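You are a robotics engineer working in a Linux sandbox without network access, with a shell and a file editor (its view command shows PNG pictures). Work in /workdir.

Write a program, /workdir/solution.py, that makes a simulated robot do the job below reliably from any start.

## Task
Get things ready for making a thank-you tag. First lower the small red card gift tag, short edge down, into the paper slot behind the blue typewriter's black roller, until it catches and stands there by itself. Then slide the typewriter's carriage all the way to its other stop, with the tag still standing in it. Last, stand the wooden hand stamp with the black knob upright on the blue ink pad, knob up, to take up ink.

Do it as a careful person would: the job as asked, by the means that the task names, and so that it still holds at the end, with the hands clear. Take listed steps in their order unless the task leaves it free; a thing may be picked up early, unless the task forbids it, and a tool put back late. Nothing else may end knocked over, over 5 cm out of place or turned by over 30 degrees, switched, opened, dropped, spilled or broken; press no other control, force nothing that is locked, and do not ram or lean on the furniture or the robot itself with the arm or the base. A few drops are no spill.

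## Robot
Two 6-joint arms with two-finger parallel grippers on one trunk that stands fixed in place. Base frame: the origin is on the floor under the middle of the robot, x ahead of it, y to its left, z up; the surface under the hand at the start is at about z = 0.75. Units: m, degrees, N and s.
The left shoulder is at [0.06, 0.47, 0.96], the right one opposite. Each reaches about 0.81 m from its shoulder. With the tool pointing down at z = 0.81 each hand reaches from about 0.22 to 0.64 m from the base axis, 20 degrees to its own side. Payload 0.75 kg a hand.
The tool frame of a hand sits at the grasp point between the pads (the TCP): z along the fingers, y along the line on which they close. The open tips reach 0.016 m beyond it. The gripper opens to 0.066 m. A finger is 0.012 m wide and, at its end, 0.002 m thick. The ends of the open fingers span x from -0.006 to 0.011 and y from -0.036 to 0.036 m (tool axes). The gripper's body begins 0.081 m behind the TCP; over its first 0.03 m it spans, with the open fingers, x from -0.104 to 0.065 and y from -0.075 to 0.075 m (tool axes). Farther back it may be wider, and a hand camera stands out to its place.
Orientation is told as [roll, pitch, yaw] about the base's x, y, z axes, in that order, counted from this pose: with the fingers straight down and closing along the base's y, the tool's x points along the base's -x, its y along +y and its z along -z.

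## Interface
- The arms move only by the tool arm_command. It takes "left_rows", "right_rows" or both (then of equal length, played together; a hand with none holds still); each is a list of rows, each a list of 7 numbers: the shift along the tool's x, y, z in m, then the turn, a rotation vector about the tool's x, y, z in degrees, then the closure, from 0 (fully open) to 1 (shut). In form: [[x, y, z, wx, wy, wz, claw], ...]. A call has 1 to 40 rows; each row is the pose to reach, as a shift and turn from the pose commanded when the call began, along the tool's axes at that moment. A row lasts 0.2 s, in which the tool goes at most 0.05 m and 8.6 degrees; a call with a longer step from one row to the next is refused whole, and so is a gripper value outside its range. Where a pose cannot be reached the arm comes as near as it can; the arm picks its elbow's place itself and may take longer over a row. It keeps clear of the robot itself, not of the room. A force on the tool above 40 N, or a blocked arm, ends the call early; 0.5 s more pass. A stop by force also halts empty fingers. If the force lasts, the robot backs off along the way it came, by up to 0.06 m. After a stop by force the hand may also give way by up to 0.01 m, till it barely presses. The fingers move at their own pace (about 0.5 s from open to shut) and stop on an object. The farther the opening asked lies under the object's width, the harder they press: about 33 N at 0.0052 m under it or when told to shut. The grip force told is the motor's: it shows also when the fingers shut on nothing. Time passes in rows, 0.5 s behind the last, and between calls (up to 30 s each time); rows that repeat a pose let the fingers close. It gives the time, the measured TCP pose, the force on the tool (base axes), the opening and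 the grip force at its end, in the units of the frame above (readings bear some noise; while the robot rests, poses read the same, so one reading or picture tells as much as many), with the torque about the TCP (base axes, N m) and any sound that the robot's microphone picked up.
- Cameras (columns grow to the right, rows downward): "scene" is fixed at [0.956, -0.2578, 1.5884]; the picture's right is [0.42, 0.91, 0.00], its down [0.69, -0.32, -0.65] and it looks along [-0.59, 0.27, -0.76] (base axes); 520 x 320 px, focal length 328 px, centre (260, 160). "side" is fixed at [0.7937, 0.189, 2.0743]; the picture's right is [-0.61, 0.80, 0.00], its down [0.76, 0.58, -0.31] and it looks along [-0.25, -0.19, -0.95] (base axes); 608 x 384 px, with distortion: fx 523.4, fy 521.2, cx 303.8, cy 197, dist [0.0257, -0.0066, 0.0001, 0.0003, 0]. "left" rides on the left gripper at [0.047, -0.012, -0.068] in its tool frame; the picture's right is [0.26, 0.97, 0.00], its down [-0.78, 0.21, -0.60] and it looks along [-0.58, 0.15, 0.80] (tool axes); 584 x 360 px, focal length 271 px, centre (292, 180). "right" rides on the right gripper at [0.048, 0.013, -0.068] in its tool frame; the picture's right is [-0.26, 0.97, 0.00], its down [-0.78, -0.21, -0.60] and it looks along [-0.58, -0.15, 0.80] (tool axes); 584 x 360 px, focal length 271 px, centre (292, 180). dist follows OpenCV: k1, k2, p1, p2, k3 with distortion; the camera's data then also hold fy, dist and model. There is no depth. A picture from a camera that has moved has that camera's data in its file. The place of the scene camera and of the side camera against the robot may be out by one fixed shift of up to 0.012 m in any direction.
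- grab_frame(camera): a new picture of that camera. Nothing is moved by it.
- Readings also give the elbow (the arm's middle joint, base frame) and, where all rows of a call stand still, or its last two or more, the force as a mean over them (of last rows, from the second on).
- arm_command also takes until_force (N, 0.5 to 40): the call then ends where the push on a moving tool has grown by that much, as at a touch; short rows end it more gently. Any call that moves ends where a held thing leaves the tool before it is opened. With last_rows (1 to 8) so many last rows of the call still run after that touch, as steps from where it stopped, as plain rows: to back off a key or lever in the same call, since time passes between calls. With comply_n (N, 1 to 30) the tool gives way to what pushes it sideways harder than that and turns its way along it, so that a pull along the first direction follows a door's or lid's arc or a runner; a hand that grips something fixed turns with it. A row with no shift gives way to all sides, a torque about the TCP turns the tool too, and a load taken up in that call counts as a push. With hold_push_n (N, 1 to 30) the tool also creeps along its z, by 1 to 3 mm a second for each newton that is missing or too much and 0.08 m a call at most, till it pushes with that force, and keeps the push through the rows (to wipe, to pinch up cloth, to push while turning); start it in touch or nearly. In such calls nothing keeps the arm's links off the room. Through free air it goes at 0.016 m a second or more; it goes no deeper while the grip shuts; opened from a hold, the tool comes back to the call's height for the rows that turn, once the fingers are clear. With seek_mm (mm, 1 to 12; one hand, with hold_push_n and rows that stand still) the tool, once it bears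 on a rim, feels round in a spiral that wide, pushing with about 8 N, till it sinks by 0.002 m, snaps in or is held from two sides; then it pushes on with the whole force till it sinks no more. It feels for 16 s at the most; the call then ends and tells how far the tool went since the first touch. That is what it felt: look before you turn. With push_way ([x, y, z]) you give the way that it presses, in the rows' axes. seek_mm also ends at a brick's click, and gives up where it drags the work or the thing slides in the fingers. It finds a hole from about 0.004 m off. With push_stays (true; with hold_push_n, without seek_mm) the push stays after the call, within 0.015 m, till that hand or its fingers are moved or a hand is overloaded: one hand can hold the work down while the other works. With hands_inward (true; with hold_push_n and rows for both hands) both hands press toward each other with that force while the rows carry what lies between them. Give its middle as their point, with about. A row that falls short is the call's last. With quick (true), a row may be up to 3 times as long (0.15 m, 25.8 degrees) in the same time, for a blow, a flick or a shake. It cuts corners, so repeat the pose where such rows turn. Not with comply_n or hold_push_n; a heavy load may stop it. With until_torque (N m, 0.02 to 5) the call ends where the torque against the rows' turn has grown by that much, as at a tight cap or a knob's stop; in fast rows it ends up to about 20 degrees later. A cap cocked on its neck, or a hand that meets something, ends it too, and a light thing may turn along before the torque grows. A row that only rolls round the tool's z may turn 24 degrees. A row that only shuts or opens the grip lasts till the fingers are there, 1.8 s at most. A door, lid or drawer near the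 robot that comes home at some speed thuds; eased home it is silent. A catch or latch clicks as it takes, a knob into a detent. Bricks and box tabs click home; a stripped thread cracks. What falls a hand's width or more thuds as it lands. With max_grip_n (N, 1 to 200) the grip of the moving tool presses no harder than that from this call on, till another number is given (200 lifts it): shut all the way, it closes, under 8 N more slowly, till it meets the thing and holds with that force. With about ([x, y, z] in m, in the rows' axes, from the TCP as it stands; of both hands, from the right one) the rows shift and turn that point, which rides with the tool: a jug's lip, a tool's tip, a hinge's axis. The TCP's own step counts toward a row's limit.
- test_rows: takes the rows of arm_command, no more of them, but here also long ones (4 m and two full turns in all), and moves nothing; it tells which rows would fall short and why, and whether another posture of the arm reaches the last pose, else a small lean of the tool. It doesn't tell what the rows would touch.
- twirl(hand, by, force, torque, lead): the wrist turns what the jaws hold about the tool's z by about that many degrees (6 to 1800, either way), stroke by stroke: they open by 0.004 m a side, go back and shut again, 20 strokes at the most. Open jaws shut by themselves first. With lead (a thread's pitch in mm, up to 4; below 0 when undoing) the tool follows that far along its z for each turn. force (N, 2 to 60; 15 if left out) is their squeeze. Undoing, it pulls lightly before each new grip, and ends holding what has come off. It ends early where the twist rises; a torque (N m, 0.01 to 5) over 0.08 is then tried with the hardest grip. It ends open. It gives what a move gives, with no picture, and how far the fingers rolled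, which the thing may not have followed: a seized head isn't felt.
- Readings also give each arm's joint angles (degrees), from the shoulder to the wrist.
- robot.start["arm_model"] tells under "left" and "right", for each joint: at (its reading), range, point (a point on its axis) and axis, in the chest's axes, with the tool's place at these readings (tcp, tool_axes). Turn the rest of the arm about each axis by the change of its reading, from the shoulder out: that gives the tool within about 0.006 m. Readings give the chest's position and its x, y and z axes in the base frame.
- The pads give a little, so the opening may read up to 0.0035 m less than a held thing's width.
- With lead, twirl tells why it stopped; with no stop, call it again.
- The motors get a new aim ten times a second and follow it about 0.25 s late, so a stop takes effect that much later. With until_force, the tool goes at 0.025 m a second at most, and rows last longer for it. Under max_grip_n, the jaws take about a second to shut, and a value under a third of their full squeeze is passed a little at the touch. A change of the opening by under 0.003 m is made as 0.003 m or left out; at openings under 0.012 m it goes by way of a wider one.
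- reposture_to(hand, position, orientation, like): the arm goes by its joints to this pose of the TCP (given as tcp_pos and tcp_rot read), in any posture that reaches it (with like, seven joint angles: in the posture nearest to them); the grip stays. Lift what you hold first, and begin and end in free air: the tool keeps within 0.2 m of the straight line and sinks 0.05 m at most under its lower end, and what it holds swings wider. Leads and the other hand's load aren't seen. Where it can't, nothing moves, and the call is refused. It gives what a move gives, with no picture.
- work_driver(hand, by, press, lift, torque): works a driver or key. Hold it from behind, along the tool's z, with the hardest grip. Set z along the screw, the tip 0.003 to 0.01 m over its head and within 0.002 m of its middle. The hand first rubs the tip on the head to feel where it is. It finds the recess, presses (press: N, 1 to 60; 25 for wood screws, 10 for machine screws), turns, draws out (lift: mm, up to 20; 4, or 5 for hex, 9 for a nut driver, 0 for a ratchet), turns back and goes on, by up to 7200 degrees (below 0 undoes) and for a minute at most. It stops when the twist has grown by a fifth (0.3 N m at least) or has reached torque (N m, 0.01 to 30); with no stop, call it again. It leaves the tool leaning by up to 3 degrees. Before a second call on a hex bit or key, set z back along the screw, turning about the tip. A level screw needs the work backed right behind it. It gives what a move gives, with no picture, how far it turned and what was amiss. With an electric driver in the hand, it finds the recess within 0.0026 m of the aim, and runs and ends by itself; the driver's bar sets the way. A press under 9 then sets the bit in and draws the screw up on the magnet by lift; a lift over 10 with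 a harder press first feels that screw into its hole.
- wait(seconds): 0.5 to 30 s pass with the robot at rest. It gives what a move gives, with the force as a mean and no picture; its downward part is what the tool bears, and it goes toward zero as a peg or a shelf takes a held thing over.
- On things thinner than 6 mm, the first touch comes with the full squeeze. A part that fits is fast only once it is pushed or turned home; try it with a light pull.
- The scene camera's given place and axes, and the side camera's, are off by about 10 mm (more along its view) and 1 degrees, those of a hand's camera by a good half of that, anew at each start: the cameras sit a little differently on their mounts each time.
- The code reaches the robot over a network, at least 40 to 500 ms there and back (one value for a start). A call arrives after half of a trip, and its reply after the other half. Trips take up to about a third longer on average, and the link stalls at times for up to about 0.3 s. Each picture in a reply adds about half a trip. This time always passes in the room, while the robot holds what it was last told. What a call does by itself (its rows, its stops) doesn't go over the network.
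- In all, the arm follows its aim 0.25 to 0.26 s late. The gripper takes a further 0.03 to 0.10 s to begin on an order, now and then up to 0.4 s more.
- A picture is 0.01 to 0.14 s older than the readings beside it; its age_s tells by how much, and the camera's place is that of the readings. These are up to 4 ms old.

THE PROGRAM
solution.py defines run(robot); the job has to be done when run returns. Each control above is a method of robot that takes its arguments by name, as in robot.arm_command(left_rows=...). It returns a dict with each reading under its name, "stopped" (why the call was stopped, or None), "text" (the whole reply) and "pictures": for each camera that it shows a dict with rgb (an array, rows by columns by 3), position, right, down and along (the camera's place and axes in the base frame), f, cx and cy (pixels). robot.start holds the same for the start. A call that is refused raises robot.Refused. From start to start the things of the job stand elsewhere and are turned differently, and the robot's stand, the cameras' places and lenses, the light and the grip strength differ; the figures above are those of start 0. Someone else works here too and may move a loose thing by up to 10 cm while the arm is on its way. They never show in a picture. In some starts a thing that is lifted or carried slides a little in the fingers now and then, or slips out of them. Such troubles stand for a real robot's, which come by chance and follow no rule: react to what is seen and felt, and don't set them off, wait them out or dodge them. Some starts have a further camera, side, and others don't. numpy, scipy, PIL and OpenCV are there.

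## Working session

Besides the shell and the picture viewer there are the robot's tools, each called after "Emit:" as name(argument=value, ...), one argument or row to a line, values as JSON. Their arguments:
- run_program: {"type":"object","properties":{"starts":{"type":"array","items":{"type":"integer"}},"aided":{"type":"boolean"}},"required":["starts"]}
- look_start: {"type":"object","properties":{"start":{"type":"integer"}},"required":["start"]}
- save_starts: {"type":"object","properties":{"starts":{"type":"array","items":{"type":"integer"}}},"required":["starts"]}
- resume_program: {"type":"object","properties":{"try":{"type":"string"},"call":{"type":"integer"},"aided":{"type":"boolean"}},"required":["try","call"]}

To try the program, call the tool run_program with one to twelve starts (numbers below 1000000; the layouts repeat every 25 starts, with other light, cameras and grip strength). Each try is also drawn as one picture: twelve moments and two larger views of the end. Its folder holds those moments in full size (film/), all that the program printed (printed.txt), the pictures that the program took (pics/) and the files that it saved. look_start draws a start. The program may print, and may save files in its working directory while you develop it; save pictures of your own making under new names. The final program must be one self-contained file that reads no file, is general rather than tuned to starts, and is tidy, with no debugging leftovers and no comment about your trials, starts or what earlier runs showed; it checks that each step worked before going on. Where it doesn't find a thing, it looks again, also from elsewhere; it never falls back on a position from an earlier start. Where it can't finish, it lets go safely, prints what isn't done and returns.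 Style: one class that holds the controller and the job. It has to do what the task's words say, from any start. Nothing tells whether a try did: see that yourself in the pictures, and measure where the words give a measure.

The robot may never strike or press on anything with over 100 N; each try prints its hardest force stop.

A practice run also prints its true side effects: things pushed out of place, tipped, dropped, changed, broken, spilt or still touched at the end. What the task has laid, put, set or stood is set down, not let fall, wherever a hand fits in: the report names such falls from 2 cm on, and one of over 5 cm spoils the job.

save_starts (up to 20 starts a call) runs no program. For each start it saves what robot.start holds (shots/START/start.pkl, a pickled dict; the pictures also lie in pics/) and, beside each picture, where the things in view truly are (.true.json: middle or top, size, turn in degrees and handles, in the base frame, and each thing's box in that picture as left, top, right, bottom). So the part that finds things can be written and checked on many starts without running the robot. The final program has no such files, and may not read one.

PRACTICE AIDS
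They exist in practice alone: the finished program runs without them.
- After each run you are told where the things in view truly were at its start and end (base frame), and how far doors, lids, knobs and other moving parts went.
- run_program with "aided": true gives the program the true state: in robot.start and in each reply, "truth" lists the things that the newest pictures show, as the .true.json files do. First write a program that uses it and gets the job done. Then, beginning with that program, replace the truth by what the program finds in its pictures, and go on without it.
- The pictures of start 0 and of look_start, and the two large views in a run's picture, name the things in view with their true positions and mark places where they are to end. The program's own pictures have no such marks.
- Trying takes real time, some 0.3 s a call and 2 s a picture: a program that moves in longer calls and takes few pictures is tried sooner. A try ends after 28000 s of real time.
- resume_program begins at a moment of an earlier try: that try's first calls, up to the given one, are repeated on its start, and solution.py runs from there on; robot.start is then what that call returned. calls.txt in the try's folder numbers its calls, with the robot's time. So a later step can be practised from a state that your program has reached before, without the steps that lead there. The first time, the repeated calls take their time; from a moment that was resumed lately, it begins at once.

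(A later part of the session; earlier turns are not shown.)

```bash
cd /workdir && cat src/p1_vis.py src/p2_models.py
```

```text
# ---------------------------------------------------------------- geometry

def unit(v):
    v = np.asarray(v, float)
    return v / np.linalg.norm(v, axis=-1, keepdims=True)


def pose(position=(0, 0, 0), turn=(0, 0, 0)):
    """A 4 x 4 pose from a position and a rotation vector (radians) or matrix."""
    turn = np.asarray(turn, float)
    result = np.eye(4)
    result[:3, :3] = turn if turn.ndim == 2 else cv2.Rodrigues(turn)[0]
    result[:3, 3] = position
    return result


def inverse(frame):
    return pose(-frame[:3, :3].T @ frame[:3, 3], frame[:3, :3].T)


def apply(frame, points):
    return np.asarray(points, float) @ frame[:3, :3].T + frame[:3, 3]


def box(x, y, z, bevel=0.0):
    """The corners of a box over three ranges, with its edges bevelled."""
    low, high = np.sort([x, y, z], axis=1).T
    signs = np.array([[a, b, c] for a in (-1, 1) for b in (-1, 1) for c in (-1, 1)])
    inner = (low + high) / 2 + signs * ((high - low) / 2 - bevel)
    return np.vstack([inner + signs * bevel * axis for axis in np.eye(3)]) if bevel else inner


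def turned(axis, centre, profile, sides=16):
    """Points of a round body about a frame axis, from (place along it, radius) pairs."""
    angles = np.arange(sides) * 2 * np.pi / sides
    return np.vstack([np.insert(np.c_[np.cos(angles), np.sin(angles)] * radius + centre, axis, along, axis=1)
                      for along, radius in profile])


def shape(parts):
    """A model made of convex parts, each given as (points, colour)."""
    edges, normals, planes, starts, edge_part, faces = [], [], [], [], [], []
    for number, (corners, _) in enumerate(parts):
        hull = ConvexHull(corners)
        for face, (triangle, beside) in enumerate(zip(hull.simplices, hull.neighbors)):
            for k, other in enumerate(beside):
                pair = hull.equations[[face, other], :3]
                if other > face and pair[0] @ pair[1] < 0.9999:
                    a, b = corners[np.delete(triangle, k)]
                    cuts = np.linspace(a, b, int(np.linalg.norm(b - a) / 0.015) + 2)
                    for piece in zip(cuts, cuts[1:]):
                        edges.append(piece)
                        normals.append(pair)
                        edge_part.append(number)
        starts.append(sum(map(len, planes)))
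        planes.append(np.unique(hull.equations.round(6), axis=0))
        faces.extend(corners[hull.simplices])
    return SimpleNamespace(edges=np.array(edges), normals=np.array(normals), edge_part=np.array(edge_part),
                           planes=np.vstack(planes), starts=np.array(starts), faces=faces,
                           colours=np.array([colour for _, colour in parts]))


def cast(model, origin, rays):
    """How far along each ray the model is hit, and the colour there."""
    slope = (rays @ model.planes[:, :3].T).astype(np.float32)
    slope[slope == 0] = 1e-12
    reach = -(model.planes[:, :3] @ origin + model.planes[:, 3]).astype(np.float32) / slope
    enter = np.maximum.reduceat(np.where(slope < 0, reach, -np.inf), model.starts, axis=1)
    leave = np.minimum.reduceat(np.where(slope > 0, reach, np.inf), model.starts, axis=1)
    depth = np.where((0 < enter) & (enter < leave), enter, np.inf)
    return depth.min(axis=1), model.colours[depth.argmin(axis=1)]


def skin(model, spacing):
    """Points all over a model's surface."""
    points = []
    for face in model.faces:
        count = int(np.linalg.norm(face - np.roll(face, 1, axis=0), axis=1).max() / spacing) + 1
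        i, j = np.triu_indices(count + 1)
        points.append(np.c_[i, j - i, count - j] @ face / count)
    points = np.vstack(points)
    return points[np.unique((points / spacing).round(), axis=0, return_index=True)[1]]


def distance_to(points, cell=0.003):
    """A function that tells how near some other points come to these, up to about 0.04 m."""
    low = points.min(axis=0) - 14 * cell
    cells = np.rint((points - low) / cell).astype(int)
    free = np.ones(cells.max(axis=0) + 15, bool)
    free[tuple(cells.T)] = False
    field = distance_transform_edt(free, cell)
    return lambda others: map_coordinates(field, (others - low).T / cell, order=0, mode="nearest").min()


# ---------------------------------------------------------------- pictures

def ramp(value, low, high):
    return np.clip((value - low) / (high - low), 0, 1)


def colour_maps(rgb):
    """For each colour of the models, how well each pixel fits it (0 to 1)."""
    r, g, b = cv2.GaussianBlur(rgb.astype(np.float32), (0, 0), 0.7).transpose(2, 0, 1)
    glare, clipped = ramp(np.minimum(r, g), 235, 250) * ramp(g - b, 2, 10), r > 250
    table = (g > 1.15 * b) & (r > 0.95 * g) & (r < 1.35 * g) & (g > 90) & ~clipped
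    if table.mean() > 0.02:  # the table's known tint tells the camera's colour cast
        r = r * np.clip(1.094 * np.median(g[table] / r[table]), 0.9, 1.1)
        b = b * np.clip(0.705 * np.median(g[table] / b[table]), 0.87, 1.15) ** 0.5
    top = np.maximum(np.maximum(r, g), b)
    scale = top + 25
    light = np.clip(np.percentile(top, 85), 130, 255)
    maps = np.zeros((8,) + top.shape, np.float32)
    maps[RED] = ramp((r - g - 0.9 * np.abs(g - b)) / scale, 0.10, 0.22) * ramp(top, 50, 90)
    maps[NAVY] = ramp((b - g - 1.2 * np.abs(g - r)) / scale, 0.04, 0.16)
    maps[BLUE] = ramp((np.minimum(g, b + 10) - r) / scale, 0.03, 0.13) * (1 - maps[NAVY])
    warm = ramp((r - b) / scale, 0.08, 0.2) * ramp(top / light, 0.25, 0.4) * (1 - maps[RED])
    redness = np.log((r + 5) / (g + 5)) - 0.4 * np.log((g + 5) / (b + 5))
    plain = (warm > 0.8) & ~clipped
    maps[WOOD] = warm * ramp(redness - (np.median(redness[plain]) if plain.any() else 0), 0.015, 0.14)
    maps[WHITE] = (ramp(np.minimum(np.minimum(r, g), b) / light, 0.55, 0.77) * (1 - maps[BLUE])
                   * (1 - ramp((r - b) / scale, 0.12, 0.22)))
    maps[DARK] = (1 - ramp(top / light, 0.3, 0.85)) * (1 - maps[[BLUE, NAVY, RED]].max(axis=0))
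    maps[TABLE] = np.maximum(warm - maps[WOOD], glare) * (1 - maps[DARK] / 3)
    return maps


def make_view(picture):
    """A picture without lens distortion, with its colour maps and its camera's stated pose."""
    rgb, f, centre = np.asarray(picture["rgb"]), picture["f"], (picture["cx"] - 0.5, picture["cy"] - 0.5)
    if picture.get("dist") is not None:
        lens = np.array([[f, 0, centre[0]], [0, picture.get("fy", f), centre[1]], [0, 0, 1]])
        plain = np.array([[f, 0, centre[0]], [0, f, centre[1]], [0, 0, 1]])
        rgb = cv2.undistort(rgb, lens, np.asarray(picture["dist"], float), None, plain)
    axes = Rotation.from_matrix(np.column_stack([picture[k] for k in ("right", "down", "along")])).as_matrix()
    return SimpleNamespace(rgb=rgb.astype(np.float32), maps=colour_maps(rgb), f=f, centre=np.array(centre),
                           size=np.array(rgb.shape[1::-1]), stated=pose(picture["position"], axes))


def project(view, points):
    """Pixels of points given in the camera's frame."""
    return points[..., :2] / np.maximum(points[..., 2:], 1e-3) * view.f + view.centre


def rays_at(view, pixels):
    return np.c_[(pixels - view.centre) / view.f, np.ones(len(pixels))]


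def in_picture(view, pixels, margin=2):
    return ((pixels > margin) & (pixels < view.size - 1 - margin)).all(axis=-1)


def see(view, scene, pixels):
    """Depth and colour at these pixels of a scene: a list of (model, pose in the camera's frame)."""
    rays = rays_at(view, pixels)
    depth, colour = np.full(len(rays), np.inf), np.full(len(rays), TABLE)
    for model, frame in scene:
        hit, tint = cast(model, inverse(frame)[:3, 3], rays @ frame[:3, :3])
        colour = np.where(hit < depth, tint, colour)
        depth = np.minimum(hit, depth)
    return depth, colour


def outline(view, model, frame, scene, count):
    """Up to so many points on those borders of a model that show as a change of colour."""
    eye = inverse(frame)[:3, 3]
    ends = model.edges
    facing = np.einsum("efk,ek->ef", model.normals, eye - ends[:, 0]) > 0
    seen = apply(frame, ends)
    pixels = project(view, seen)
    chosen = np.flatnonzero((facing[:, 0] != facing[:, 1]) & (seen[..., 2] > 0.01).all(axis=1)
                            & in_picture(view, pixels).any(axis=1))
    length = np.linalg.norm(pixels[chosen, 0] - pixels[chosen, 1], axis=1)
    total = np.cumsum(length)
    spacing = max(1.5, length.sum() / (2 * count))
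    marks = np.arange(spacing / 2, length.sum(), spacing)
    index = np.searchsorted(total, marks)
    edge, share = chosen[index], ((total[index] - marks) / length[index])[:, None]
    points = ends[edge, 0] * share + ends[edge, 1] * (1 - share)
    seen = apply(frame, points)
    pixels = project(view, seen)
    along = project(view, apply(frame, points + 1e-4 * unit(ends[edge, 1] - ends[edge, 0]))) - pixels
    out = unit(along[:, ::-1] * [1, -1] + 1e-12)
    outward = project(view, apply(frame, points + 1e-4 * model.normals[edge].sum(axis=1))) - pixels
    out *= np.where((out * outward).sum(axis=1) < 0, -1, 1)[:, None]
    keep = np.flatnonzero(in_picture(view, pixels, 4) & (seen[:, 2] > 0.02))
    inside = model.colours[model.edge_part[edge]]
    probes = pixels[keep] + np.array([-0.3, -2, 0.8, 2.5])[:, None, None] * out[keep]
    depth, colour = (a.reshape(4, -1) for a in see(view, scene, probes.reshape(-1, 2)))
    good = ((colour[:2] == inside[keep]).all(axis=0) & (colour[2] == colour[3]) & (colour[2] != inside[keep])
            & (colour != OTHER).all(axis=0) & (depth[2] > seen[keep, 2] - 0.004))
    keep = keep[good]
    keys = inside[keep] == WHITE  # they count for less, since they would fit as well one key farther along
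    weight = np.where(keys, min(1, (0.6 * (~keys).sum() + 5) / (keys.sum() + 1)), 1)
    return SimpleNamespace(points=points[keep], pixels=pixels[keep], out=out[keep], inside=inside[keep],
                           outside=colour[2][good], slack=np.maximum(1.5, 0.0007 * view.f / seen[keep, 2]),
                           weight=weight / max(weight.sum(), 1))


def contrast(view, line, pixels):
    """How much more the pixels (any number for each outline point) look like its inside than its outside."""
    x, y = np.moveaxis(np.clip(np.rint(pixels), 0, view.size - 1).astype(int), -1, 0)
    return view.maps[line.inside, y, x] - view.maps[line.outside, y, x]


def find_edges(view, line, reach):
    """For each outline point: how far outward the picture's border lies (pixels), and how clear it is."""
    steps = np.arange(-reach - 3, reach + 4)
    pixels = line.pixels + steps[:, None, None] * line.out
    profile = contrast(view, line, pixels)
    count = 2 * reach + 1
    drop = sum(profile[3 - k:3 - k + count] - profile[3 + k:3 + k + count] for k in (1, 2, 3)) / 6
    drop *= in_picture(view, pixels[3:-3])
    best = (drop - 0.15 * np.abs(steps[3:-3, None]) / reach).argmax(axis=0)
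    clear = drop[best, np.arange(len(best))]
    near = np.arange(-2.5, 2.6, 0.5)
    pixels = line.pixels + (best - reach + near[:, None])[..., None] * line.out
    tint = np.stack([map_coordinates(view.rgb[..., c], [pixels[..., 1], pixels[..., 0]], order=1, mode="nearest")
                     for c in range(3)], axis=-1)
    slope = np.maximum((np.diff(tint, axis=0) * (tint[-1] - tint[0])).sum(axis=-1), 0) ** 2 + 1e-6
    return best - reach + (slope * (near[:-1, None] + 0.25)).sum(axis=0) / slope.sum(axis=0), clear


def best_shift(view, line, pixels, radius):
    """The shift of an outline's pixels at which it fits the picture best, and how well it fits there."""
    step = max(1.0, radius / 14)
    steps = np.arange(-radius, radius + step / 2, step)
    shifts = np.stack(np.meshgrid(steps, steps), axis=-1).reshape(-1, 1, 2)
    probe = (1 + 0.8 * step) * line.out
    moved = pixels + shifts
    fits = (contrast(view, line, moved - probe) - contrast(view, line, moved + probe)) * in_picture(view, moved)
    scores = fits @ line.weight / 2 - 0.03 * np.linalg.norm(shifts[:, 0], axis=1) / radius
    return shifts[scores.argmax(), 0], scores.max()


def patches(view, eye, clues, count=3):
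    """Places over the table where patches of colour show; a clue is (colour, height, radius)."""
    x, y = np.meshgrid(np.arange(0.1, 0.9, 0.004), np.arange(-0.75, 0.75, 0.004))
    strength = np.ones(x.shape)
    for colour, height, radius in clues:
        points = apply(inverse(eye), np.stack([x, y, np.full(x.shape, TABLE_TOP + height)], axis=-1))
        plan = cv2.remap(view.maps[colour], project(view, points).astype(np.float32), None, cv2.INTER_LINEAR)
        near, wide = (cv2.GaussianBlur(plan, (0, 0), size * radius / 0.004) for size in (0.6, 1.5))
        strength *= np.maximum(near - wide, 0) ** (1 / len(clues))
    peaks = (strength == cv2.dilate(strength, np.ones((15, 15)))) & (strength > 0.04)
    return np.c_[x[peaks], y[peaks]][np.argsort(-strength[peaks])[:count]]


# ---------------------------------------------------------------- the things' shapes (mm)

def model_of(parts):
    return shape([(np.asarray(points, float) / 1000, colour) for points, colour in parts])


def typewriter_model():
    """Origin on the table under the slot's middle; the keys lie toward -x."""
    parts = [(box((-256.3, 13.3), (-147.8, 147.8), (0, 18), 2), BLUE),
             (np.vstack([box((-153.9, -41.6), (-144.6, 144.6), (5, 69.8), 3),
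                         box((-122.9, -41.6), (-144.6, 144.6), (5, 86.8), 3)]), BLUE),
             (box((-43.6, 12), (-129.3, 129.3), (5, 70.3)), DARK),
             ([[-52, 14, 93], [-52, -14, 93], [-100, 45, 93], [-100, -45, 93], [-112, 0, 93], [-80, 0, 90]], OTHER),
             (box((-253, -234), (-72, 72), (18, 38)), OTHER)]
    for side in (1, -1):
        cheek = (side * 133.5, side * 148)
        parts.append((np.vstack([box((-254.6, -153.9), cheek, (5, 30.8), 2),
                                 box((-158.9, -153.9), cheek, (5, 64.8), 2)]), BLUE))
    for row, keys in enumerate((10, 10, 9, 7)):
        for key in range(keys):
            centre, top = (-158 - 21 * row, 112.3 - 11.2 * row - 22.5 * key), 71 - 9 * row
            parts.append((turned(2, centre, [(top - 0.5, 7.6), (top, 7.6)], 12), WHITE))
    return model_of(parts)


def carriage_model():
    """In the typewriter's frame: rail, roller, paper slot, return lever, end plates and roller knobs."""
    parts = [(box((-37.5, 11.7), (-144.6, 144.6), (76.6, 82.2)), DARK),
             (turned(1, (-22, 99.9), [(-124.8, 13), (-122.3, 15.2), (122.3, 15.2), (124.8, 13)], 24), DARK),
             ([[x, y, z] for y in (-100, 100) for x, z in ((-8.9, 107.3), (5.6, 123.6), (5, 83), (-5, 83))], DARK),
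             ([[x, y, z] for y in (126, 134) for x, z in ((-108, 120), (-108, 128), (-15, 120), (-15, 112))], OTHER),
             (box((-140, -107), (127, 133), (112, 134)), OTHER)]
    knob = ((141, 10.8), (143, 12.8), (160, 12.8), (162, 10.8))
    for side in (1, -1):
        parts.append((box((-36.6, 10.9), (side * 131.6, side * 139.5), (82.2, 114.8), 1), BLUE))
        parts.append((turned(1, (-22, 99.9), [(side * y, radius) for y, radius in knob]), DARK))
    return model_of(parts)


def tag_model():
    """Origin in the middle; the end with the cut corners lies toward +x."""
    return model_of([([[x, side * y, z] for side in (1, -1) for z in (-0.6, 0.6)
                       for x, y in ((-50, 25), (35, 25), (50, 12))], RED)])


def stamp_model():
    return model_of([(box((-28, 28), (-13, 13), (0, 3.5)), OTHER),
                     (box((-30, 30), (-14.8, 14.8), (3.5, 18), 1.5), WOOD),
                     (turned(2, (0, 0), [(18, 6.8), (40.5, 5.5)], 20), DARK),
                     (turned(2, (0, 0), [(40.5, 5.5), (55, 13.9), (68, 9.1)], 20), DARK)])


def pad_model():
    return model_of([(box((-50, 50), (-37.5, 37.5), (0, 13.5), 3), DARK),
                     (box((-44.8, 44.8), (-32.2, 32.2), (13, 15)), NAVY)])


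@lru_cache
def gripper_model(width, colour=OTHER):
    """In the tool's frame: both fingers with their roots, and the body."""
    finger = np.array([[side * x, y, z] for side in (1, -1)
                       for x, y, z in ((5.3, 0.5, 16), (5.3, 1.7, 16), (21.4, 4.6, -40), (18, 23, -40))])
    root = np.vstack([turned(1, (15, -52.4), [(4.4, 11.1), (24.3, 11.1)], 12), box((-30, 20), (6, 24.3), (-80, -45)),
                      [[-21.4, 5.6, -40], [-18, 23, -40]]])
    parts = [((points + [0, 500 * width, 0]) * [1, side, 1], tint)
             for side in (1, -1) for points, tint in ((finger, colour), (root, OTHER))]
    return model_of(parts + [(box((-104, 65), (-75, 75), (-111, -81)), OTHER),
                             (box((20, 75), (-38, 38), (-100, -78)), OTHER),
                             (box((-45, 60), (-45, 45), (-220, -111)), OTHER)])


@lru_cache
def hand_skin():
    """Points on the open gripper and round its camera, in the tool's frame."""
    camera = model_of([(box((32, 62), (-27, 27), (-83, -55), 6), OTHER)])
    return np.vstack([skin(model, 0.008) for model in (gripper_model(KNOB_OPENING), camera)])


@lru_cache
def stamp_skin():
    return skin(stamp_model(), 0.008)


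@lru_cache
def room_by_typewriter(travel):
    """Like distance_to, in the typewriter's frame, with the carriage so far along and the tag standing in it."""
    tag = apply(pose((0, 0, SLOT_FLOOR + TAG_HALF), (0, np.pi / 2, 0)), skin(tag_model(), 0.003))
    carried = np.vstack([skin(carriage_model(), 0.003), tag]) + (0, travel, 0)
    return distance_to(np.vstack([skin(typewriter_model(), 0.003), carried]))


@lru_cache
def overhang_costs():
    """For each turn of the stamp on the pad and each spot: the cost of coming near the rim of the felt."""
    sides = np.abs([np.cos(TURNS), np.sin(TURNS)]).T @ [[0.028, 0.013], [0.013, 0.028]]
    margin = ((0.045, 0.032) - sides[:, None] - np.abs(PAD_SPOTS)).min(axis=2)
    return np.where(margin > 0, 1500 * np.maximum(0.01 - margin, 0), np.inf) + 600 * np.linalg.norm(PAD_SPOTS, axis=1)


# ---------------------------------------------------------------- arms

def turn_of(frame):
    return Rotation.from_matrix(frame[:3, :3]).as_rotvec()


def upright(x, y, height, yaw):
    return pose([x, y, TABLE_TOP + height], [0, 0, yaw])


def heading(azimuth, tilt):
    """The direction that leans from straight down by tilt toward azimuth (degrees)."""
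    azimuth, tilt = np.radians([azimuth, tilt])
    return np.array([np.cos(azimuth) * np.sin(tilt), np.sin(azimuth) * np.sin(tilt), -np.cos(tilt)])


def aiming(position, along, closing):
    """A tool pose from the direction of its fingers and the line on which they close."""
    z = unit(along)
    x = unit(np.cross(closing, z))
    return pose(position, np.column_stack([x, np.cross(z, x), z]))


def between(a, b, share):
    return pose(share * (b[:3, 3] - a[:3, 3])) @ a @ pose(turn=share * turn_of(inverse(a) @ b))


def gap(a, b):
    """Distance (m) and angle (degrees) between two poses."""
    return np.linalg.norm(a[:3, 3] - b[:3, 3]), np.degrees(np.linalg.norm(turn_of(inverse(a) @ b)))


def swing_cost(angles, others):
    return 0.04 * np.abs(angles - others).sum(axis=-1)


def frame_from(position, axes):
    return pose(position, Rotation.from_matrix(np.transpose(axes)).as_matrix())


def make_arm(model, chest):
    return SimpleNamespace(at=np.array(model["at"])[JOINTS], limits=np.array(model["range"])[JOINTS].T,
                           points=apply(chest, model["point"])[JOINTS],
                           axes=unit(np.array(model["axis"])[JOINTS]) @ chest[:3, :3].T,
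                           tool=chest @ frame_from(model["tcp"], model["tool_axes"]),
                           play=np.array(JOINT_PLAY), claw=0.0, way_in=None)


def forward(arm, angles):
    """The tool's pose at these joint angles, and a point on each joint's axis with its direction."""
    frame, points, axes = np.eye(4), [], []
    for point, axis, angle in zip(arm.points, arm.axes, np.radians(angles - arm.at)):
        points.append(apply(frame, point))
        axes.append(frame[:3, :3] @ axis)
        turn = cv2.Rodrigues(axis * angle)[0]
        frame = frame @ pose(point - turn @ point, turn)
    return frame @ arm.tool, np.array(points), np.array(axes)


def solve(arm, goal, angles):
    """Joint angles near the given ones that come closest to a tool pose, and whether they reach it."""
    for _ in range(40):
        tool, points, axes = forward(arm, angles)
        miss = np.r_[goal[:3, 3] - tool[:3, 3], 0.2 * turn_of(goal @ inverse(tool))]
        if np.linalg.norm(miss) < 2e-5:
            break
        slopes = np.vstack([np.cross(axes, tool[:3, 3] - points).T, 0.2 * axes.T])
        step = np.degrees(np.linalg.solve(slopes.T @ slopes + 1e-5 * np.eye(6), slopes.T @ miss))
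        angles = np.clip(angles + step * min(1, 25 / np.abs(step).max()), *arm.limits)
    return angles, np.linalg.norm(miss) < 1e-3
```

```bash
cd /workdir && for f in dev/x_tip.py dev/x_tip2.py dev/x_tip4.py dev/res.py dev/dbg.py dev/wrap_dbg.py dev/tips.py dev/tl.sh dev/at.py; do echo "#### $f"; cat $f; done; ls runs | tail -40
```

```text
#### dev/x_tip.py
from res import *
TIP=(0.0053,0,0.016); END=(-0.022,-0.162,0.1)
class X(Dbg):
    TRUTH=True
    def haul2(self, hand, goal, force):
        arm = self.arms[hand]
        angles = self.reach(hand, goal, arm.angles)[0]
        tool, points, axes = forward(arm, angles)
        way = np.clip((angles - arm.angles) / 0.5, -1, 1); way[[1,2]] = 0
        play = arm.play.mean(axis=0) + way * (arm.play[0] - arm.play[1]) / 2
        aim = angles - play + JOINT_GIVE * (np.cross(axes, apply(tool,TIP) - points) @ force)
        rows = int(gap(forward(arm, arm.aim)[0], forward(arm, aim)[0])[0] / 0.004) + 2
        r = self.send(hand, [*np.linspace(arm.aim, aim, rows + 1)[1:], aim]); self.rep(hand,goal,'haul'); return r
    def push_carriage(self):
        def knob(travel, up=0):
            fingers = heading(81, 43)
            tool = aiming((0,0,0), fingers, np.cross(fingers, (0, 1, 0))) @ inverse(pose(TIP))
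            return self.where("typewriter") @ pose(np.add(END, (0, travel, up)), (0, roll * (0.5 - travel / TRAVEL), 0)) @ tool
        arm = self.arms["right"]
        roll = 0
        points = forward(arm, self.posture("right", knob(TRAVEL / 2)))[1]
        out, lever = points[4] - points[1], points[4] - apply(knob(TRAVEL / 2),TIP)
        roll = TRAVEL * out[1] / (out @ np.cross((0, 1, 0), lever))
        self.log('ROLL', np.degrees(roll), [f(self.posture("right", knob(t))) for t in (0,.045,.09)])
        self.swing("right", knob(self.travel()-0.02, 0.14))
        self.grip("right", 0)
        self.watch_typewriter("right")
        self.move("right", knob(self.travel()-0.012, 0.03), 0.004)
        self.watch_typewriter("right", 0.2)
        travel = self.travel()
        self.move("right", knob(travel-0.008), 0.003, 0.015)
        self.picture("right")
        along = self.where("typewriter")[:3, 1]
        def truth():
            r=self.robot.grab_frame(camera='scene')
            self.log('   TRUE',[(t['name'][-8:],t.get('top',t.get('centre')),t.get('yaw'),t.get('now')) for t in r['truth'] if 'typewriter' in t['name']][1:])
        force, stalls = 6, 0
        for k in range(40):
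            aim = min(travel + 0.006, TRAVEL + 0.006)
            moved = self.haul2("right", knob(aim), force * along)
            tip = apply(inverse(self.where("typewriter")) @ self.where("right"), TIP) - END
            last, travel = travel, tip[1]
            self.log('   force',round(force,1),'aim',round(aim*1000,1),'tip',f(tip*1000))
            self.log('TRUE')
            stalls = stalls + 1 if travel - last < 0.001 else 0
            if stalls >= (3 if travel > TRAVEL - 0.004 else 16): break
            force = np.clip(force + 400 * (aim - travel - 0.0005), 4, 36)
        self.picture("right")
        self.relax("right")
        self.place("carriage", pose((0, min(travel, TRAVEL), 0)), (0.5, 4, 0.7, 0, 0, 0), "typewriter")
        self.loosen("typewriter", (2, 2, 0, 0, 0, 0.5))
        arm.way_in = pose((0, -0.02, 0.03)) @ self.where("right")
        self.withdraw("right")
        self.watch_typewriter("right")
def go(robot,run,pic):
    j=resumed(robot,run,pic,X)
    try: j.push_carriage()
    except Exception as e: traceback.print_exc()
    finally: finish(j)
#### dev/x_tip2.py
from res import *
TIP=(0.0053,0,0.016); END=(-0.022,-0.162,0.1)
class X(Dbg):
    PLAN=[(None,0.003),(.006,14),(None,0.003),(.006,18),(None,0.003),(.006,22),(.006,22),(None,0.003),(.006,26),(.006,26),(None,0.003),(.006,30),(.006,30),(.006,30),(.006,34),(.006,37),(.006,40),(.006,43)]
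    def haul2(self, hand, goal, force):
        arm = self.arms[hand]
        angles = self.reach(hand, goal, arm.angles)[0]
        tool, points, axes = forward(arm, angles)
        way = np.clip((angles - arm.angles) / 0.5, -1, 1); way[[1,2]] = 0
        play = arm.play.mean(axis=0) + way * (arm.play[0] - arm.play[1]) / 2
        aim = angles - play + JOINT_GIVE * (np.cross(axes, apply(tool,TIP) - points) @ force)
        rows = int(gap(forward(arm, arm.aim)[0], forward(arm, aim)[0])[0] / 0.035) + 1
        r = self.send(hand, [*np.linspace(arm.aim, aim, rows + 1)[1:], aim]); self.rep(hand,goal,'haul'); return r
    def push_carriage(self):
        def knob(travel, up=0):
            fingers = heading(81, 43)
            tool = aiming((0,0,0), fingers, np.cross(fingers, (0, 1, 0))) @ inverse(pose(TIP))
            return self.where("typewriter") @ pose(np.add(END, (0, travel, up)), (0, roll * (0.5 - travel / TRAVEL), 0)) @ tool
        arm = self.arms["right"]
        roll = 0
        points = forward(arm, self.posture("right", knob(TRAVEL / 2)))[1]
        out, lever = points[4] - points[1], points[4] - apply(knob(TRAVEL / 2),TIP)
        roll = TRAVEL * out[1] / (out @ np.cross((0, 1, 0), lever))
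        self.log('ROLL', np.degrees(roll), [f(self.posture("right", knob(t))) for t in (0,.045,.09)])
        self.swing("right", knob(self.travel()-0.02, 0.14))
        self.grip("right", 0)
        self.watch_typewriter("right")
        self.move("right", knob(self.travel()-0.012, 0.03), 0.004)
        self.watch_typewriter("right", 0.2)
        travel = self.travel()
        self.move("right", knob(travel-0.008), 0.003, 0.015)
        self.picture("right")
        along = self.where("typewriter")[:3, 1]
        def truth():
            r=self.robot.grab_frame(camera='scene')
            self.log('   TRUE',[(t['name'][-8:],t.get('top',t.get('centre')),t.get('yaw'),t.get('now')) for t in r['truth'] if 'typewriter' in t['name']][1:])
        for lead,force in self.PLAN:
            if lead is None:
                self.relax("right"); self.move("right", knob(travel-0.006, force), 0.003, 0.015); up=force; continue
            aim = travel + lead
            moved = self.haul2("right", knob(aim, up), force * along)
            tip = apply(inverse(self.where("typewriter")) @ self.where("right"), TIP) - END
            last, travel = travel, tip[1]
            self.log('   force',round(force,1),'aim',round(aim*1000,1),'tip',f(tip*1000))
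            truth()
        self.picture("right")
        self.relax("right")
        self.place("carriage", pose((0, min(travel, TRAVEL), 0)), (0.5, 4, 0.7, 0, 0, 0), "typewriter")
        self.loosen("typewriter", (2, 2, 0, 0, 0, 0.5))
        arm.way_in = pose((0, -0.02, 0.03)) @ self.where("right")
        self.withdraw("right")
        self.watch_typewriter("right")
def go(robot,run,pic):
    j=resumed(robot,run,pic,X)
    try: j.push_carriage()
    except Exception as e: traceback.print_exc()
    finally: finish(j)
#### dev/x_tip4.py
from x_tip import *
import x_tip
class Y(X):
    def run(s):
        s.survey(); s.push_carriage()
def go(robot):
    j=Y(robot)
    try: j.run()
    except Exception as e: traceback.print_exc()
    finally: finish(j)
#### dev/res.py
import sys,pickle; sys.path.insert(0,'/workdir/dev')
from dbg import *
def resumed(robot,run,pic,cls=Dbg):
    d=pickle.load(open(f'/workdir/runs/{run}/views.pkl','rb')); now=robot.start
    class P:
        start=d['start']; Refused=robot.Refused
        def __getattr__(s,k): return getattr(robot,k)
    j=cls(P()); models={n:b.model for n,b in j.bodies.items()}
    j.believe(d['views'][pic-1]['beliefs'])
    for k,m in models.items():
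        if m is not None: j.bodies[k].model=m
    j.note(now)
    for h,a in j.arms.items():
        a.aim=a.seen_at=a.angles; a.claw=1.0 if a.width<0.028 else float(np.clip(1-a.width/0.066,0,1))
    return j
def finish(j):
    j.flush(); j.L.close(); pickle.dump(dict(views=j.views,start=dict(j.robot.start)),open('views.pkl','wb'))
#### dev/dbg.py
import sys,pickle,traceback; sys.path.insert(0,'/workdir/src')
import sol; from sol import *
f=lambda v,n=1:' '.join(f'{a:5.{n}f}' for a in v)
def draw(v,lines,g=0.75):
    im=(255*(v.rgb[...,::-1]/255)**g).astype(np.uint8); im=cv2.resize(im,None,fx=2,fy=2,interpolation=cv2.INTER_CUBIC)
    for px,c in lines:
        for p in px: cv2.circle(im,tuple(int(round(a*8)) for a in (p+.5)*2-.5),9,c,-1,cv2.LINE_AA,3)
    return im
class Dbg(TagJob):
    def __init__(s,robot):
        s.L=open('log.txt','w'); s.n=0; s.depth=0; s.views=[]; s.cur=None
        super().__init__(robot)
    def log(s,*a): print(*a,file=s.L,flush=True)
    def note(s,r):
        super().note(r)
        t=r.get('text','')
        extra=[l for l in t.split('\n') if l and not l.startswith(('time','left_','right_','chest','truth','left joints','right joints','stops so far'))]
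        if extra and s.n: s.log('   TEXT',extra[:4])
    def flush(s):
        if s.cur is not None:
            v,lines=s.cur; im=draw(v,list(lines.values())); cv2.putText(im,f'{s.n} {v.eye}',(4,24),0,.8,(0,255,0),2); cv2.imwrite(f'v{s.n:02d}.jpg',im); s.cur=None
    def picture(s,c):
        s.flush(); v=super().picture(c); s.n+=1; s.cur=(v,{}); s.log(f'PIC {s.n} {c}',*[x.name for x in traceback.extract_stack()[-6:-1] if x.name not in ('w','persist','run','<genexpr>','picture','watch_typewriter','check_hold','insert_tag','ink_stamp','slide_carriage','take_stamp_early')][-2:])
        s.views.append(dict(cam=c,rgb=v.rgb.astype(np.uint8),f=v.f,centre=v.centre,stated=v.stated,beliefs=s.beliefs(),widths={h:a.width for h,a in s.arms.items()},angles={h:a.angles for h,a in s.arms.items()}))
        return v
    def rel(s,name):
        b=s.bodies[name]; W=s.where(name); out=f'{f(W[:3,3]*1000)} rot {f(Rotation.from_matrix(W[:3,:3]).as_euler("xyz",degrees=True))}' if name!='tag' or b.parent is None else ''
        if name in HANDS: out='eye '+f(s.error[s.bodies[name+' eye'].slot])
        if name=='carriage': out=f'travel {(inverse(s.where("typewriter"))@W)[1,3]*1000:.1f}'
        if name in('tag','stamp') and b.parent and s.known(name): out+=' err '+f(s.error[b.slot])
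        if name=='tag' and b.parent and s.known('carriage'):
            T=inverse(s.where('carriage'))@W; out+=' | foot '+f(apply(T,[0.05,0,0])*1000)+' tilt '+f(np.degrees([T[0,0],T[1,0],T[0,1]]))
        return out
    def said(s,kind,view,name,sh):
        h=view.eye.split()[0]; b=s.bodies[h+' arm' if h in HANDS else view.eye]
        s.log(f'   {kind} {name:10s} {sh:.2f}',s.rel(name) if s.known(name) else '','| q',f(s.error[b.slot]),'| h',f(s.error[s.bodies[h].slot]) if h in HANDS else '')
        if s.known(name) and s.cur is not None and view is s.cur[0]: s.cur[1][name]=(s.outline_of(view,name).pixels,(0,255,0) if sh else (255,0,255))
    def fit(s,view,name,*a,**k):
        sh=super().fit(view,name,*a,**k)
        if not s.depth: s.said('fit ',view,name,sh)
        return sh
    def refit(s,view,name,*a,**k):
        s.depth+=1; sh=super().refit(view,name,*a,**k); s.depth-=1; s.said('refi',view,name,sh); return sh
    def haul(s,h,goal,*a,**k):
        r=super().haul(h,goal,*a,**k); s.rep(h,goal,'haul'); return r
    def find(s,view,name,*a,**k):
        s.depth+=1; sh=super().find(view,name,*a,**k); s.depth-=1; s.said('find',view,name,sh); return sh
    def rep(s,h,goal,tag):
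        arm=s.arms[h]
        s.log(h[0],tag,f(goal[:3,3]*1000,0),'| e',f((s.where(h)-goal)[:3,3]*1000),f'{gap(s.where(h),goal)[1]:.1f}','| q',f(arm.angles,0),'| lag',f(arm.angles-arm.aim,2),'| F',f(arm.force,0),('M '+f(s.reply[h+'_torque'],2)) if tag=='haul' else '',f"t {s.reply['time']:.0f}",(s.reply['stopped'] or '')[:70])
    def glide(s,h,goal,*a,**k):
        r=super().glide(h,goal,*a,**k); s.rep(h,goal,'glide'); return r
    def swing(s,h,goal,*a,**k):
        r=super().swing(h,goal,*a,**k); s.rep(h,goal if goal is not None else s.where(h),'swing'); return r
    def plan_grasp(s,t):
        b=super().plan_grasp(t); T=s.where('stamp')@b[1] if b[1] is not None else None
        s.log('PLAN',t,round(b[0],1),T is not None and (round(np.degrees(np.arccos(min(1,-T[2,2])))*-np.sign(T[2,0])),f(b[2],0))); return b
    def regroup(s,a):
        s.log('REGROUP',repr(getattr(s,'last',''))); return super().regroup(a)
    def persist(s,step):
        def w():
            try: return step()
            except Exception as e: s.last=e; s.log('TROUBLE',repr(e),[x.name for x in traceback.extract_tb(e.__traceback__)][1:]); print(f'[{step.__name__} pic {s.n}]',end=' '); raise
        s.log('STEP',step.__name__); return super().persist(w)
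    def relax(s,h):
        w=s.where(h); r=super().relax(h); s.rep(h,w,'relax'); return r
    def grip(s,h,w,**k):
        r=super().grip(h,w,**k); s.log(h[0],'grip',w,s.arms[h].width,s.reply[h+'_grasp_force'],'F',f(s.arms[h].force,0),s.reply['stopped'] or ''); return r
def run(robot):
    j=Dbg(robot)
    try: j.run()
    except Exception as e: traceback.print_exc(file=j.L); print('FAILED',repr(e),[x.name for x in traceback.extract_tb(e.__traceback__)][2:])
    finally:
        j.flush(); j.L.close(); pickle.dump(dict(views=j.views,start={k:v for k,v in robot.start.items()}),open('views.pkl','wb'))
#### dev/wrap_dbg.py
import sys; sys.path.insert(0,'/workdir/dev')
from dbg import run
#### dev/tips.py
import sys,glob
for run in sorted(sum([glob.glob('/workdir/runs/'+p+'*') for p in sys.argv[1:]],[])):
    L=open(run+'/log.txt').read().split('\n'); out=[]; F=None
    for l in L:
        if l.startswith('r haul'):
            p=l.split('|'); F='S' if 'stopped' in l else str(-int(p[4].split()[2]))
        if l.startswith('   force'): out.append(f"{F}@{float(l.split('tip')[1].split()[1]):.0f}")
    print(run.split('/')[-1],' '.join(out))
#### dev/tl.sh
grep 'haul\|force \|TRUE' $1/log.txt | grep -v TEXT | sed 's/r haul *[0-9]* *-\?[0-9]* *[0-9]* | e[^|]*| q[^|]*|//; s/TRUE.*None, \(-\?0.[0-9]*\)), (.pewriter., /T \1 /; s/, None)]//; s/stopped in.*/STOP/; s/  */ /g' | paste - - - | cut -c1-220
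#### dev/at.py
import sys,re
def at(run,word):
    L=open(f'/workdir/runs/{run}/log.txt').read().split('\n')
    pic=[int(l.split()[1]) for l in L if l.startswith('PIC') and word in l][0]
    calls=[int(l.split()[0]) for l in open(f'/workdir/runs/{run}/calls.txt') if 'grab_frame' in l]
    return calls[pic-2],pic
if __name__=='__main__':
    for r in sys.argv[2:]: print(r,at(r,sys.argv[1]))
027_start34
027_start35
027_start36
027_start37
028_start38
028_start39
028_start40
028_start41
028_start44
028_start48
029_start39
029_start40
030_start36
030_start39
030_start40
030_start49
030_start50
030_start51
030_start52
030_start53
030_start54
030_start55
031_start50
032_start50
033_start50
034_start50
035_start50
036_start55
037_start50
038_start50
039_start50
040_start50
041_start50
042_start50
043_start15
043_start18
043_start32
043_start34
043_start36
043_start37
```

```bash
cd /workdir && python3 dev/tips.py 043; grep -n 'haul\|force \|ROLL' runs/043_start32/log.txt | cut -c1-230 | head -50; ls runs/043_start32 runs/043_start32/pics; cat runs/043_start32/printed.txt | head; grep -c . runs/043_start32/calls.txt
```

```text
043_start15 11@-1 13@-0 16@-0 18@-0 20@-0 20@0 22@4 22@7 21@12 21@18 21@23 20@29 20@34 22@40 21@46 23@51 20@57 22@62 20@68 23@73 23@78 24@83 25@89 28@90 29@90 34@90
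043_start18 8@-0 9@-0 12@-0 17@-0 18@-0 19@1 20@4 20@8 20@13 18@18 19@23 18@28 17@34 18@40 21@47 21@52 21@58 19@64 20@69 22@74 20@80 26@85 23@90 32@90 29@90 31@90
043_start32 11@-0 10@0 15@0 18@0 20@0 19@1 24@1 24@1 26@2 27@2 32@2 31@3 32@3 34@4 37@4 36@5 38@5 38@6 38@6 39@6 38@6 38@6 38@7 38@7 36@8 36@8 38@8 36@8 36@9 37@9 36@9 38@10
043_start34 11@-1 15@-1 16@-1 17@-1 19@-1 22@1 21@3 20@7 21@12 19@18 18@23 18@29 18@35 17@40 17@46 20@50 18@56 16@62 19@68 22@74 26@79 23@84 23@89 30@89 32@89 32@89
043_start36 11@-1 10@-1 12@-1 16@-0 20@-0 21@-0 22@1 23@5 21@8 21@12 21@17 22@22 19@28 23@33 21@39 19@44 19@50 22@56 24@62 25@67 25@73 27@78 27@83 28@89 33@90 32@90 34@90 36@90
043_start37 10@-1 13@-1 14@-1 17@-1 21@-1 22@1 22@4 21@8 21@12 20@18 20@24 18@30 18@35 19@42 21@48 22@54 21@59 21@64 20@70 24@75 27@81 25@86 28@89 32@89 32@89 32@89
38:ROLL 10.767982508663113 [' 12.3  31.6  94.4  56.9  51.1  68.0', ' 18.3  31.6  94.8  60.3  43.3  66.3', ' 24.2  32.5  93.8  63.3  35.6  64.9']
50:r haul   507  -223   858 | e   3.9  -6.1  -2.1 0.6 | q    12    32    95    56    50    68 | lag -1.85  1.51  0.10 -1.30  0.01  0.17 | F     7   -11    -0 M  0.07  0.34  0.40 t 47 
51:   force 6 aim 6.2 tip   4.0  -0.0  -2.2
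53:r haul   507  -223   858 | e   3.3  -5.5  -2.7 0.6 | q    13    32    95    57    50    68 | lag -2.16  1.51  0.24 -1.28 -0.51 -0.20 | F    12   -10    -1 M -0.37 -0.15  0.09 t 49 
54:   force 8.3 aim 6.0 tip   3.4   0.4  -2.8
56:r haul   507  -223   858 | e   2.8  -5.9  -2.7 0.5 | q    13    32    95    56    50    68 | lag -2.56  1.51  0.28 -1.40 -0.45 -0.18 | F     4   -15    -2 M -0.19 -0.18 -0.23 t 50 
57:   force 10.3 aim 6.4 tip   2.9   0.5  -2.8
59:r haul   507  -223   858 | e   2.6  -6.1  -2.8 0.5 | q    13    32    95    56    50    68 | lag -2.96  1.52  0.30 -1.53 -0.40  0.00 | F     6   -18    -0 M  0.07  0.30  0.32 t 51 
60:   force 12.5 aim 6.5 tip   2.7   0.3  -3.0
62:r haul   507  -223   858 | e   2.1  -5.7  -3.0 0.6 | q    13    32    95    56    50    68 | lag -3.30  1.49  0.41 -1.56 -0.52  0.12 | F     5   -20    -1 M  0.01  0.12  0.13 t 53 
63:   force 14.7 aim 6.3 tip   2.2   0.5  -3.1
65:r haul   507  -223   858 | e   1.6  -5.6  -3.0 0.6 | q    13    32    95    56    50    68 | lag -3.64  1.49  0.39 -1.79 -0.46 -0.06 | F    10   -19    -0 M -0.16  0.22  0.24 t 54 
66:   force 16.9 aim 6.5 tip   1.6   0.9  -3.2
68:r haul   507  -223   858 | e   1.2  -5.6  -3.1 0.6 | q    13    32    95    56    50    68 | lag -3.99  1.46  0.49 -1.83 -0.45 -0.18 | F     9   -24    -0 M -0.03  0.43  0.53 t 55 
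69:   force 18.9 aim 6.9 tip   1.2   1.2  -3.3
71:r haul   507  -222   858 | e   1.3  -5.7  -3.2 0.7 | q    13    32    95    56    50    68 | lag -4.35  1.46  0.47 -2.01 -0.55 -0.15 | F     6   -24    -0 M -0.15  0.12  0.19 t 57 
72:   force 21.0 aim 7.2 tip   1.3   1.3  -3.4
74:r haul   507  -222   858 | e   0.8  -5.4  -3.4 0.6 | q    13    32    95    56    50    68 | lag -4.71  1.50  0.52 -1.97 -0.55 -0.21 | F     0   -26    -1 M -0.40 -0.19  0.01 t 58 
75:   force 23.1 aim 7.3 tip   0.8   1.8  -3.6
77:r haul   507  -222   858 | e   0.7  -5.5  -3.3 0.6 | q    13    32    95    56    50    68 | lag -5.08  1.49  0.52 -2.06 -0.46 -0.18 | F    10   -27     0 M -0.31  0.24  0.58 t 59 
78:   force 25.1 aim 7.8 tip   0.7   2.2  -3.5
80:r haul   507  -221   858 | e   0.2  -5.6  -3.1 0.7 | q    13    32    95    56    50    68 | lag -5.44  1.44  0.57 -2.21 -0.41  0.08 | F    -6   -32    -1 M -0.34 -0.17 -0.02 t 61 
81:   force 27.2 aim 8.2 tip   0.2   2.5  -3.3
83:r haul   507  -221   858 | e   0.2  -5.5  -2.9 0.7 | q    13    32    95    56    50    68 | lag -5.81  1.47  0.49 -2.35 -0.31  0.25 | F     3   -31    -2 M -0.01  0.09  0.10 t 62 
84:   force 29.3 aim 8.5 tip   0.1   2.9  -3.1
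86:r haul   507  -221   858 | e   0.3  -5.6  -2.7 0.8 | q    13    32    95    56    50    68 | lag -6.16  1.43  0.52 -2.45 -0.37 -0.09 | F     6   -32    -1 M -0.35  0.15  0.47 t 63 
87:   force 31.3 aim 8.9 tip   0.2   3.2  -2.9
89:r haul   507  -220   858 | e   0.3  -5.5  -2.6 0.7 | q    13    32    95    56    50    68 | lag -6.54  1.45  0.52 -2.44 -0.40 -0.09 | F     9   -34    -1 M -0.18  0.36  0.72 t 65 
90:   force 33.4 aim 9.2 tip   0.2   3.6  -2.8
92:r haul   507  -220   858 | e   0.1  -5.5  -2.7 0.8 | q    13    32    95    56    50    68 | lag -6.89  1.46  0.52 -2.58 -0.41  0.40 | F     4   -37    -0 M -0.19  0.25  0.48 t 66 
93:   force 35.4 aim 9.6 tip   0.1   4.0  -2.9
95:r haul   507  -219   858 | e   0.3  -4.8  -1.8 0.4 | q    13    31    95    57    50    68 | lag -7.00  1.39  0.63 -2.10 -0.47  0.09 | F     9   -36    -2 M  0.13  0.37  0.38 t 67 
96:   force 36.0 aim 10.0 tip   0.2   5.1  -1.9
98:r haul   507  -218   858 | e   0.3  -5.8  -1.8 0.6 | q    13    31    95    57    50    68 | lag -7.13  1.43  0.53 -2.26 -0.21  0.13 | F     5   -38    -2 M  0.14  0.45  0.47 t 69 
99:   force 36.0 aim 11.1 tip   0.2   5.3  -1.9
101:r haul   507  -218   858 | e   0.4  -5.7  -1.8 0.6 | q    13    31    95    57    50    68 | lag -7.08  1.40  0.52 -2.39 -0.26  0.32 | F     6   -38    -2 M  0.17  0.42  0.49 t 70 
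102:   force 36.0 aim 11.3 tip   0.3   5.6  -1.8
104:r haul   507  -218   858 | e   0.5  -5.7  -1.6 0.6 | q    13    31    95    57    50    68 | lag -7.08  1.36  0.56 -2.35 -0.33  0.36 | F     4   -38    -0 M  0.02  0.42  0.48 t 71 
105:   force 36.0 aim 11.6 tip   0.4   5.8  -1.6
107:r haul   507  -218   858 | e   0.5  -5.7  -1.5 0.6 | q    13    31    95    57    50    68 | lag -7.09  1.39  0.48 -2.42 -0.21  0.38 | F     4   -39    -0 M  0.05  0.43  0.46 t 73 
108:   force 36.0 aim 11.8 tip   0.4   6.1  -1.5
110:r haul   507  -217   858 | e   0.6  -5.9  -1.5 0.6 | q    13    31    95    57    50    68 | lag -7.12  1.41  0.44 -2.45 -0.16  0.42 | F     3   -38    -1 M  0.10  0.40  0.46 t 74 
111:   force 36.0 aim 12.1 tip   0.5   6.2  -1.6
113:r haul   507  -217   858 | e   0.6  -5.7  -1.4 0.6 | q    13    31    95    57    50    68 | lag -7.09  1.41  0.41 -2.46 -0.16  0.49 | F     3   -38     1 M  0.08  0.40  0.46 t 75 
114:   force 36.0 aim 12.2 tip   0.5   6.5  -1.5
116:r haul   507  -217   858 | e   0.5  -5.5  -1.2 0.6 | q    13    31    95    57    50    68 | lag -7.08  1.38  0.44 -2.45 -0.16  0.48 | F     4   -38    -0 M  0.09  0.35  0.43 t 77 
117:   force 36.0 aim 12.5 tip   0.4   6.9  -1.3
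119:r haul   507  -217   858 | e   0.5  -5.7  -1.1 0.7 | q    13    31    95    57    50    68 | lag -7.10  1.39  0.38 -2.53 -0.07  0.63 | F     2   -38    -1 M  0.06  0.38  0.47 t 78 
120:   force 36.0 aim 12.9 tip   0.4   7.2  -1.2
122:r haul   507  -216   858 | e   2.1  -5.3  -0.7 0.4 | q    13    31    95    57    49    67 | lag -7.09  1.36  0.44 -2.14 -0.54 -0.10 | F    10   -36     1 M -0.24  0.35  0.67 t 79 
runs/043_start32:
calls.txt
film
film.png
log.txt
pics
printed.txt
solution.py
v01.jpg
v02.jpg
v03.jpg
v04.jpg
v05.jpg
v06.jpg
v07.jpg
v08.jpg
v09.jpg
v10.jpg
v11.jpg
v12.jpg
v13.jpg
views.pkl

runs/043_start32/pics:
000_left.json
000_left.png
000_right.json
000_right.png
000_scene.json
000_scene.png
000_side.json
000_side.png
002_left.json
002_left.png
004_right.json
004_right.png
005_scene.json
005_scene.png
006_side.json
006_side.png
009_left.json
009_left.png
012_left.json
012_left.png
015_right.json
015_right.png
018_right.json
018_right.png
024_right.json
024_right.png
027_right.json
027_right.png
029_right.json
029_right.png
070_right.json
070_right.png
075_right.json
075_right.png
61
```

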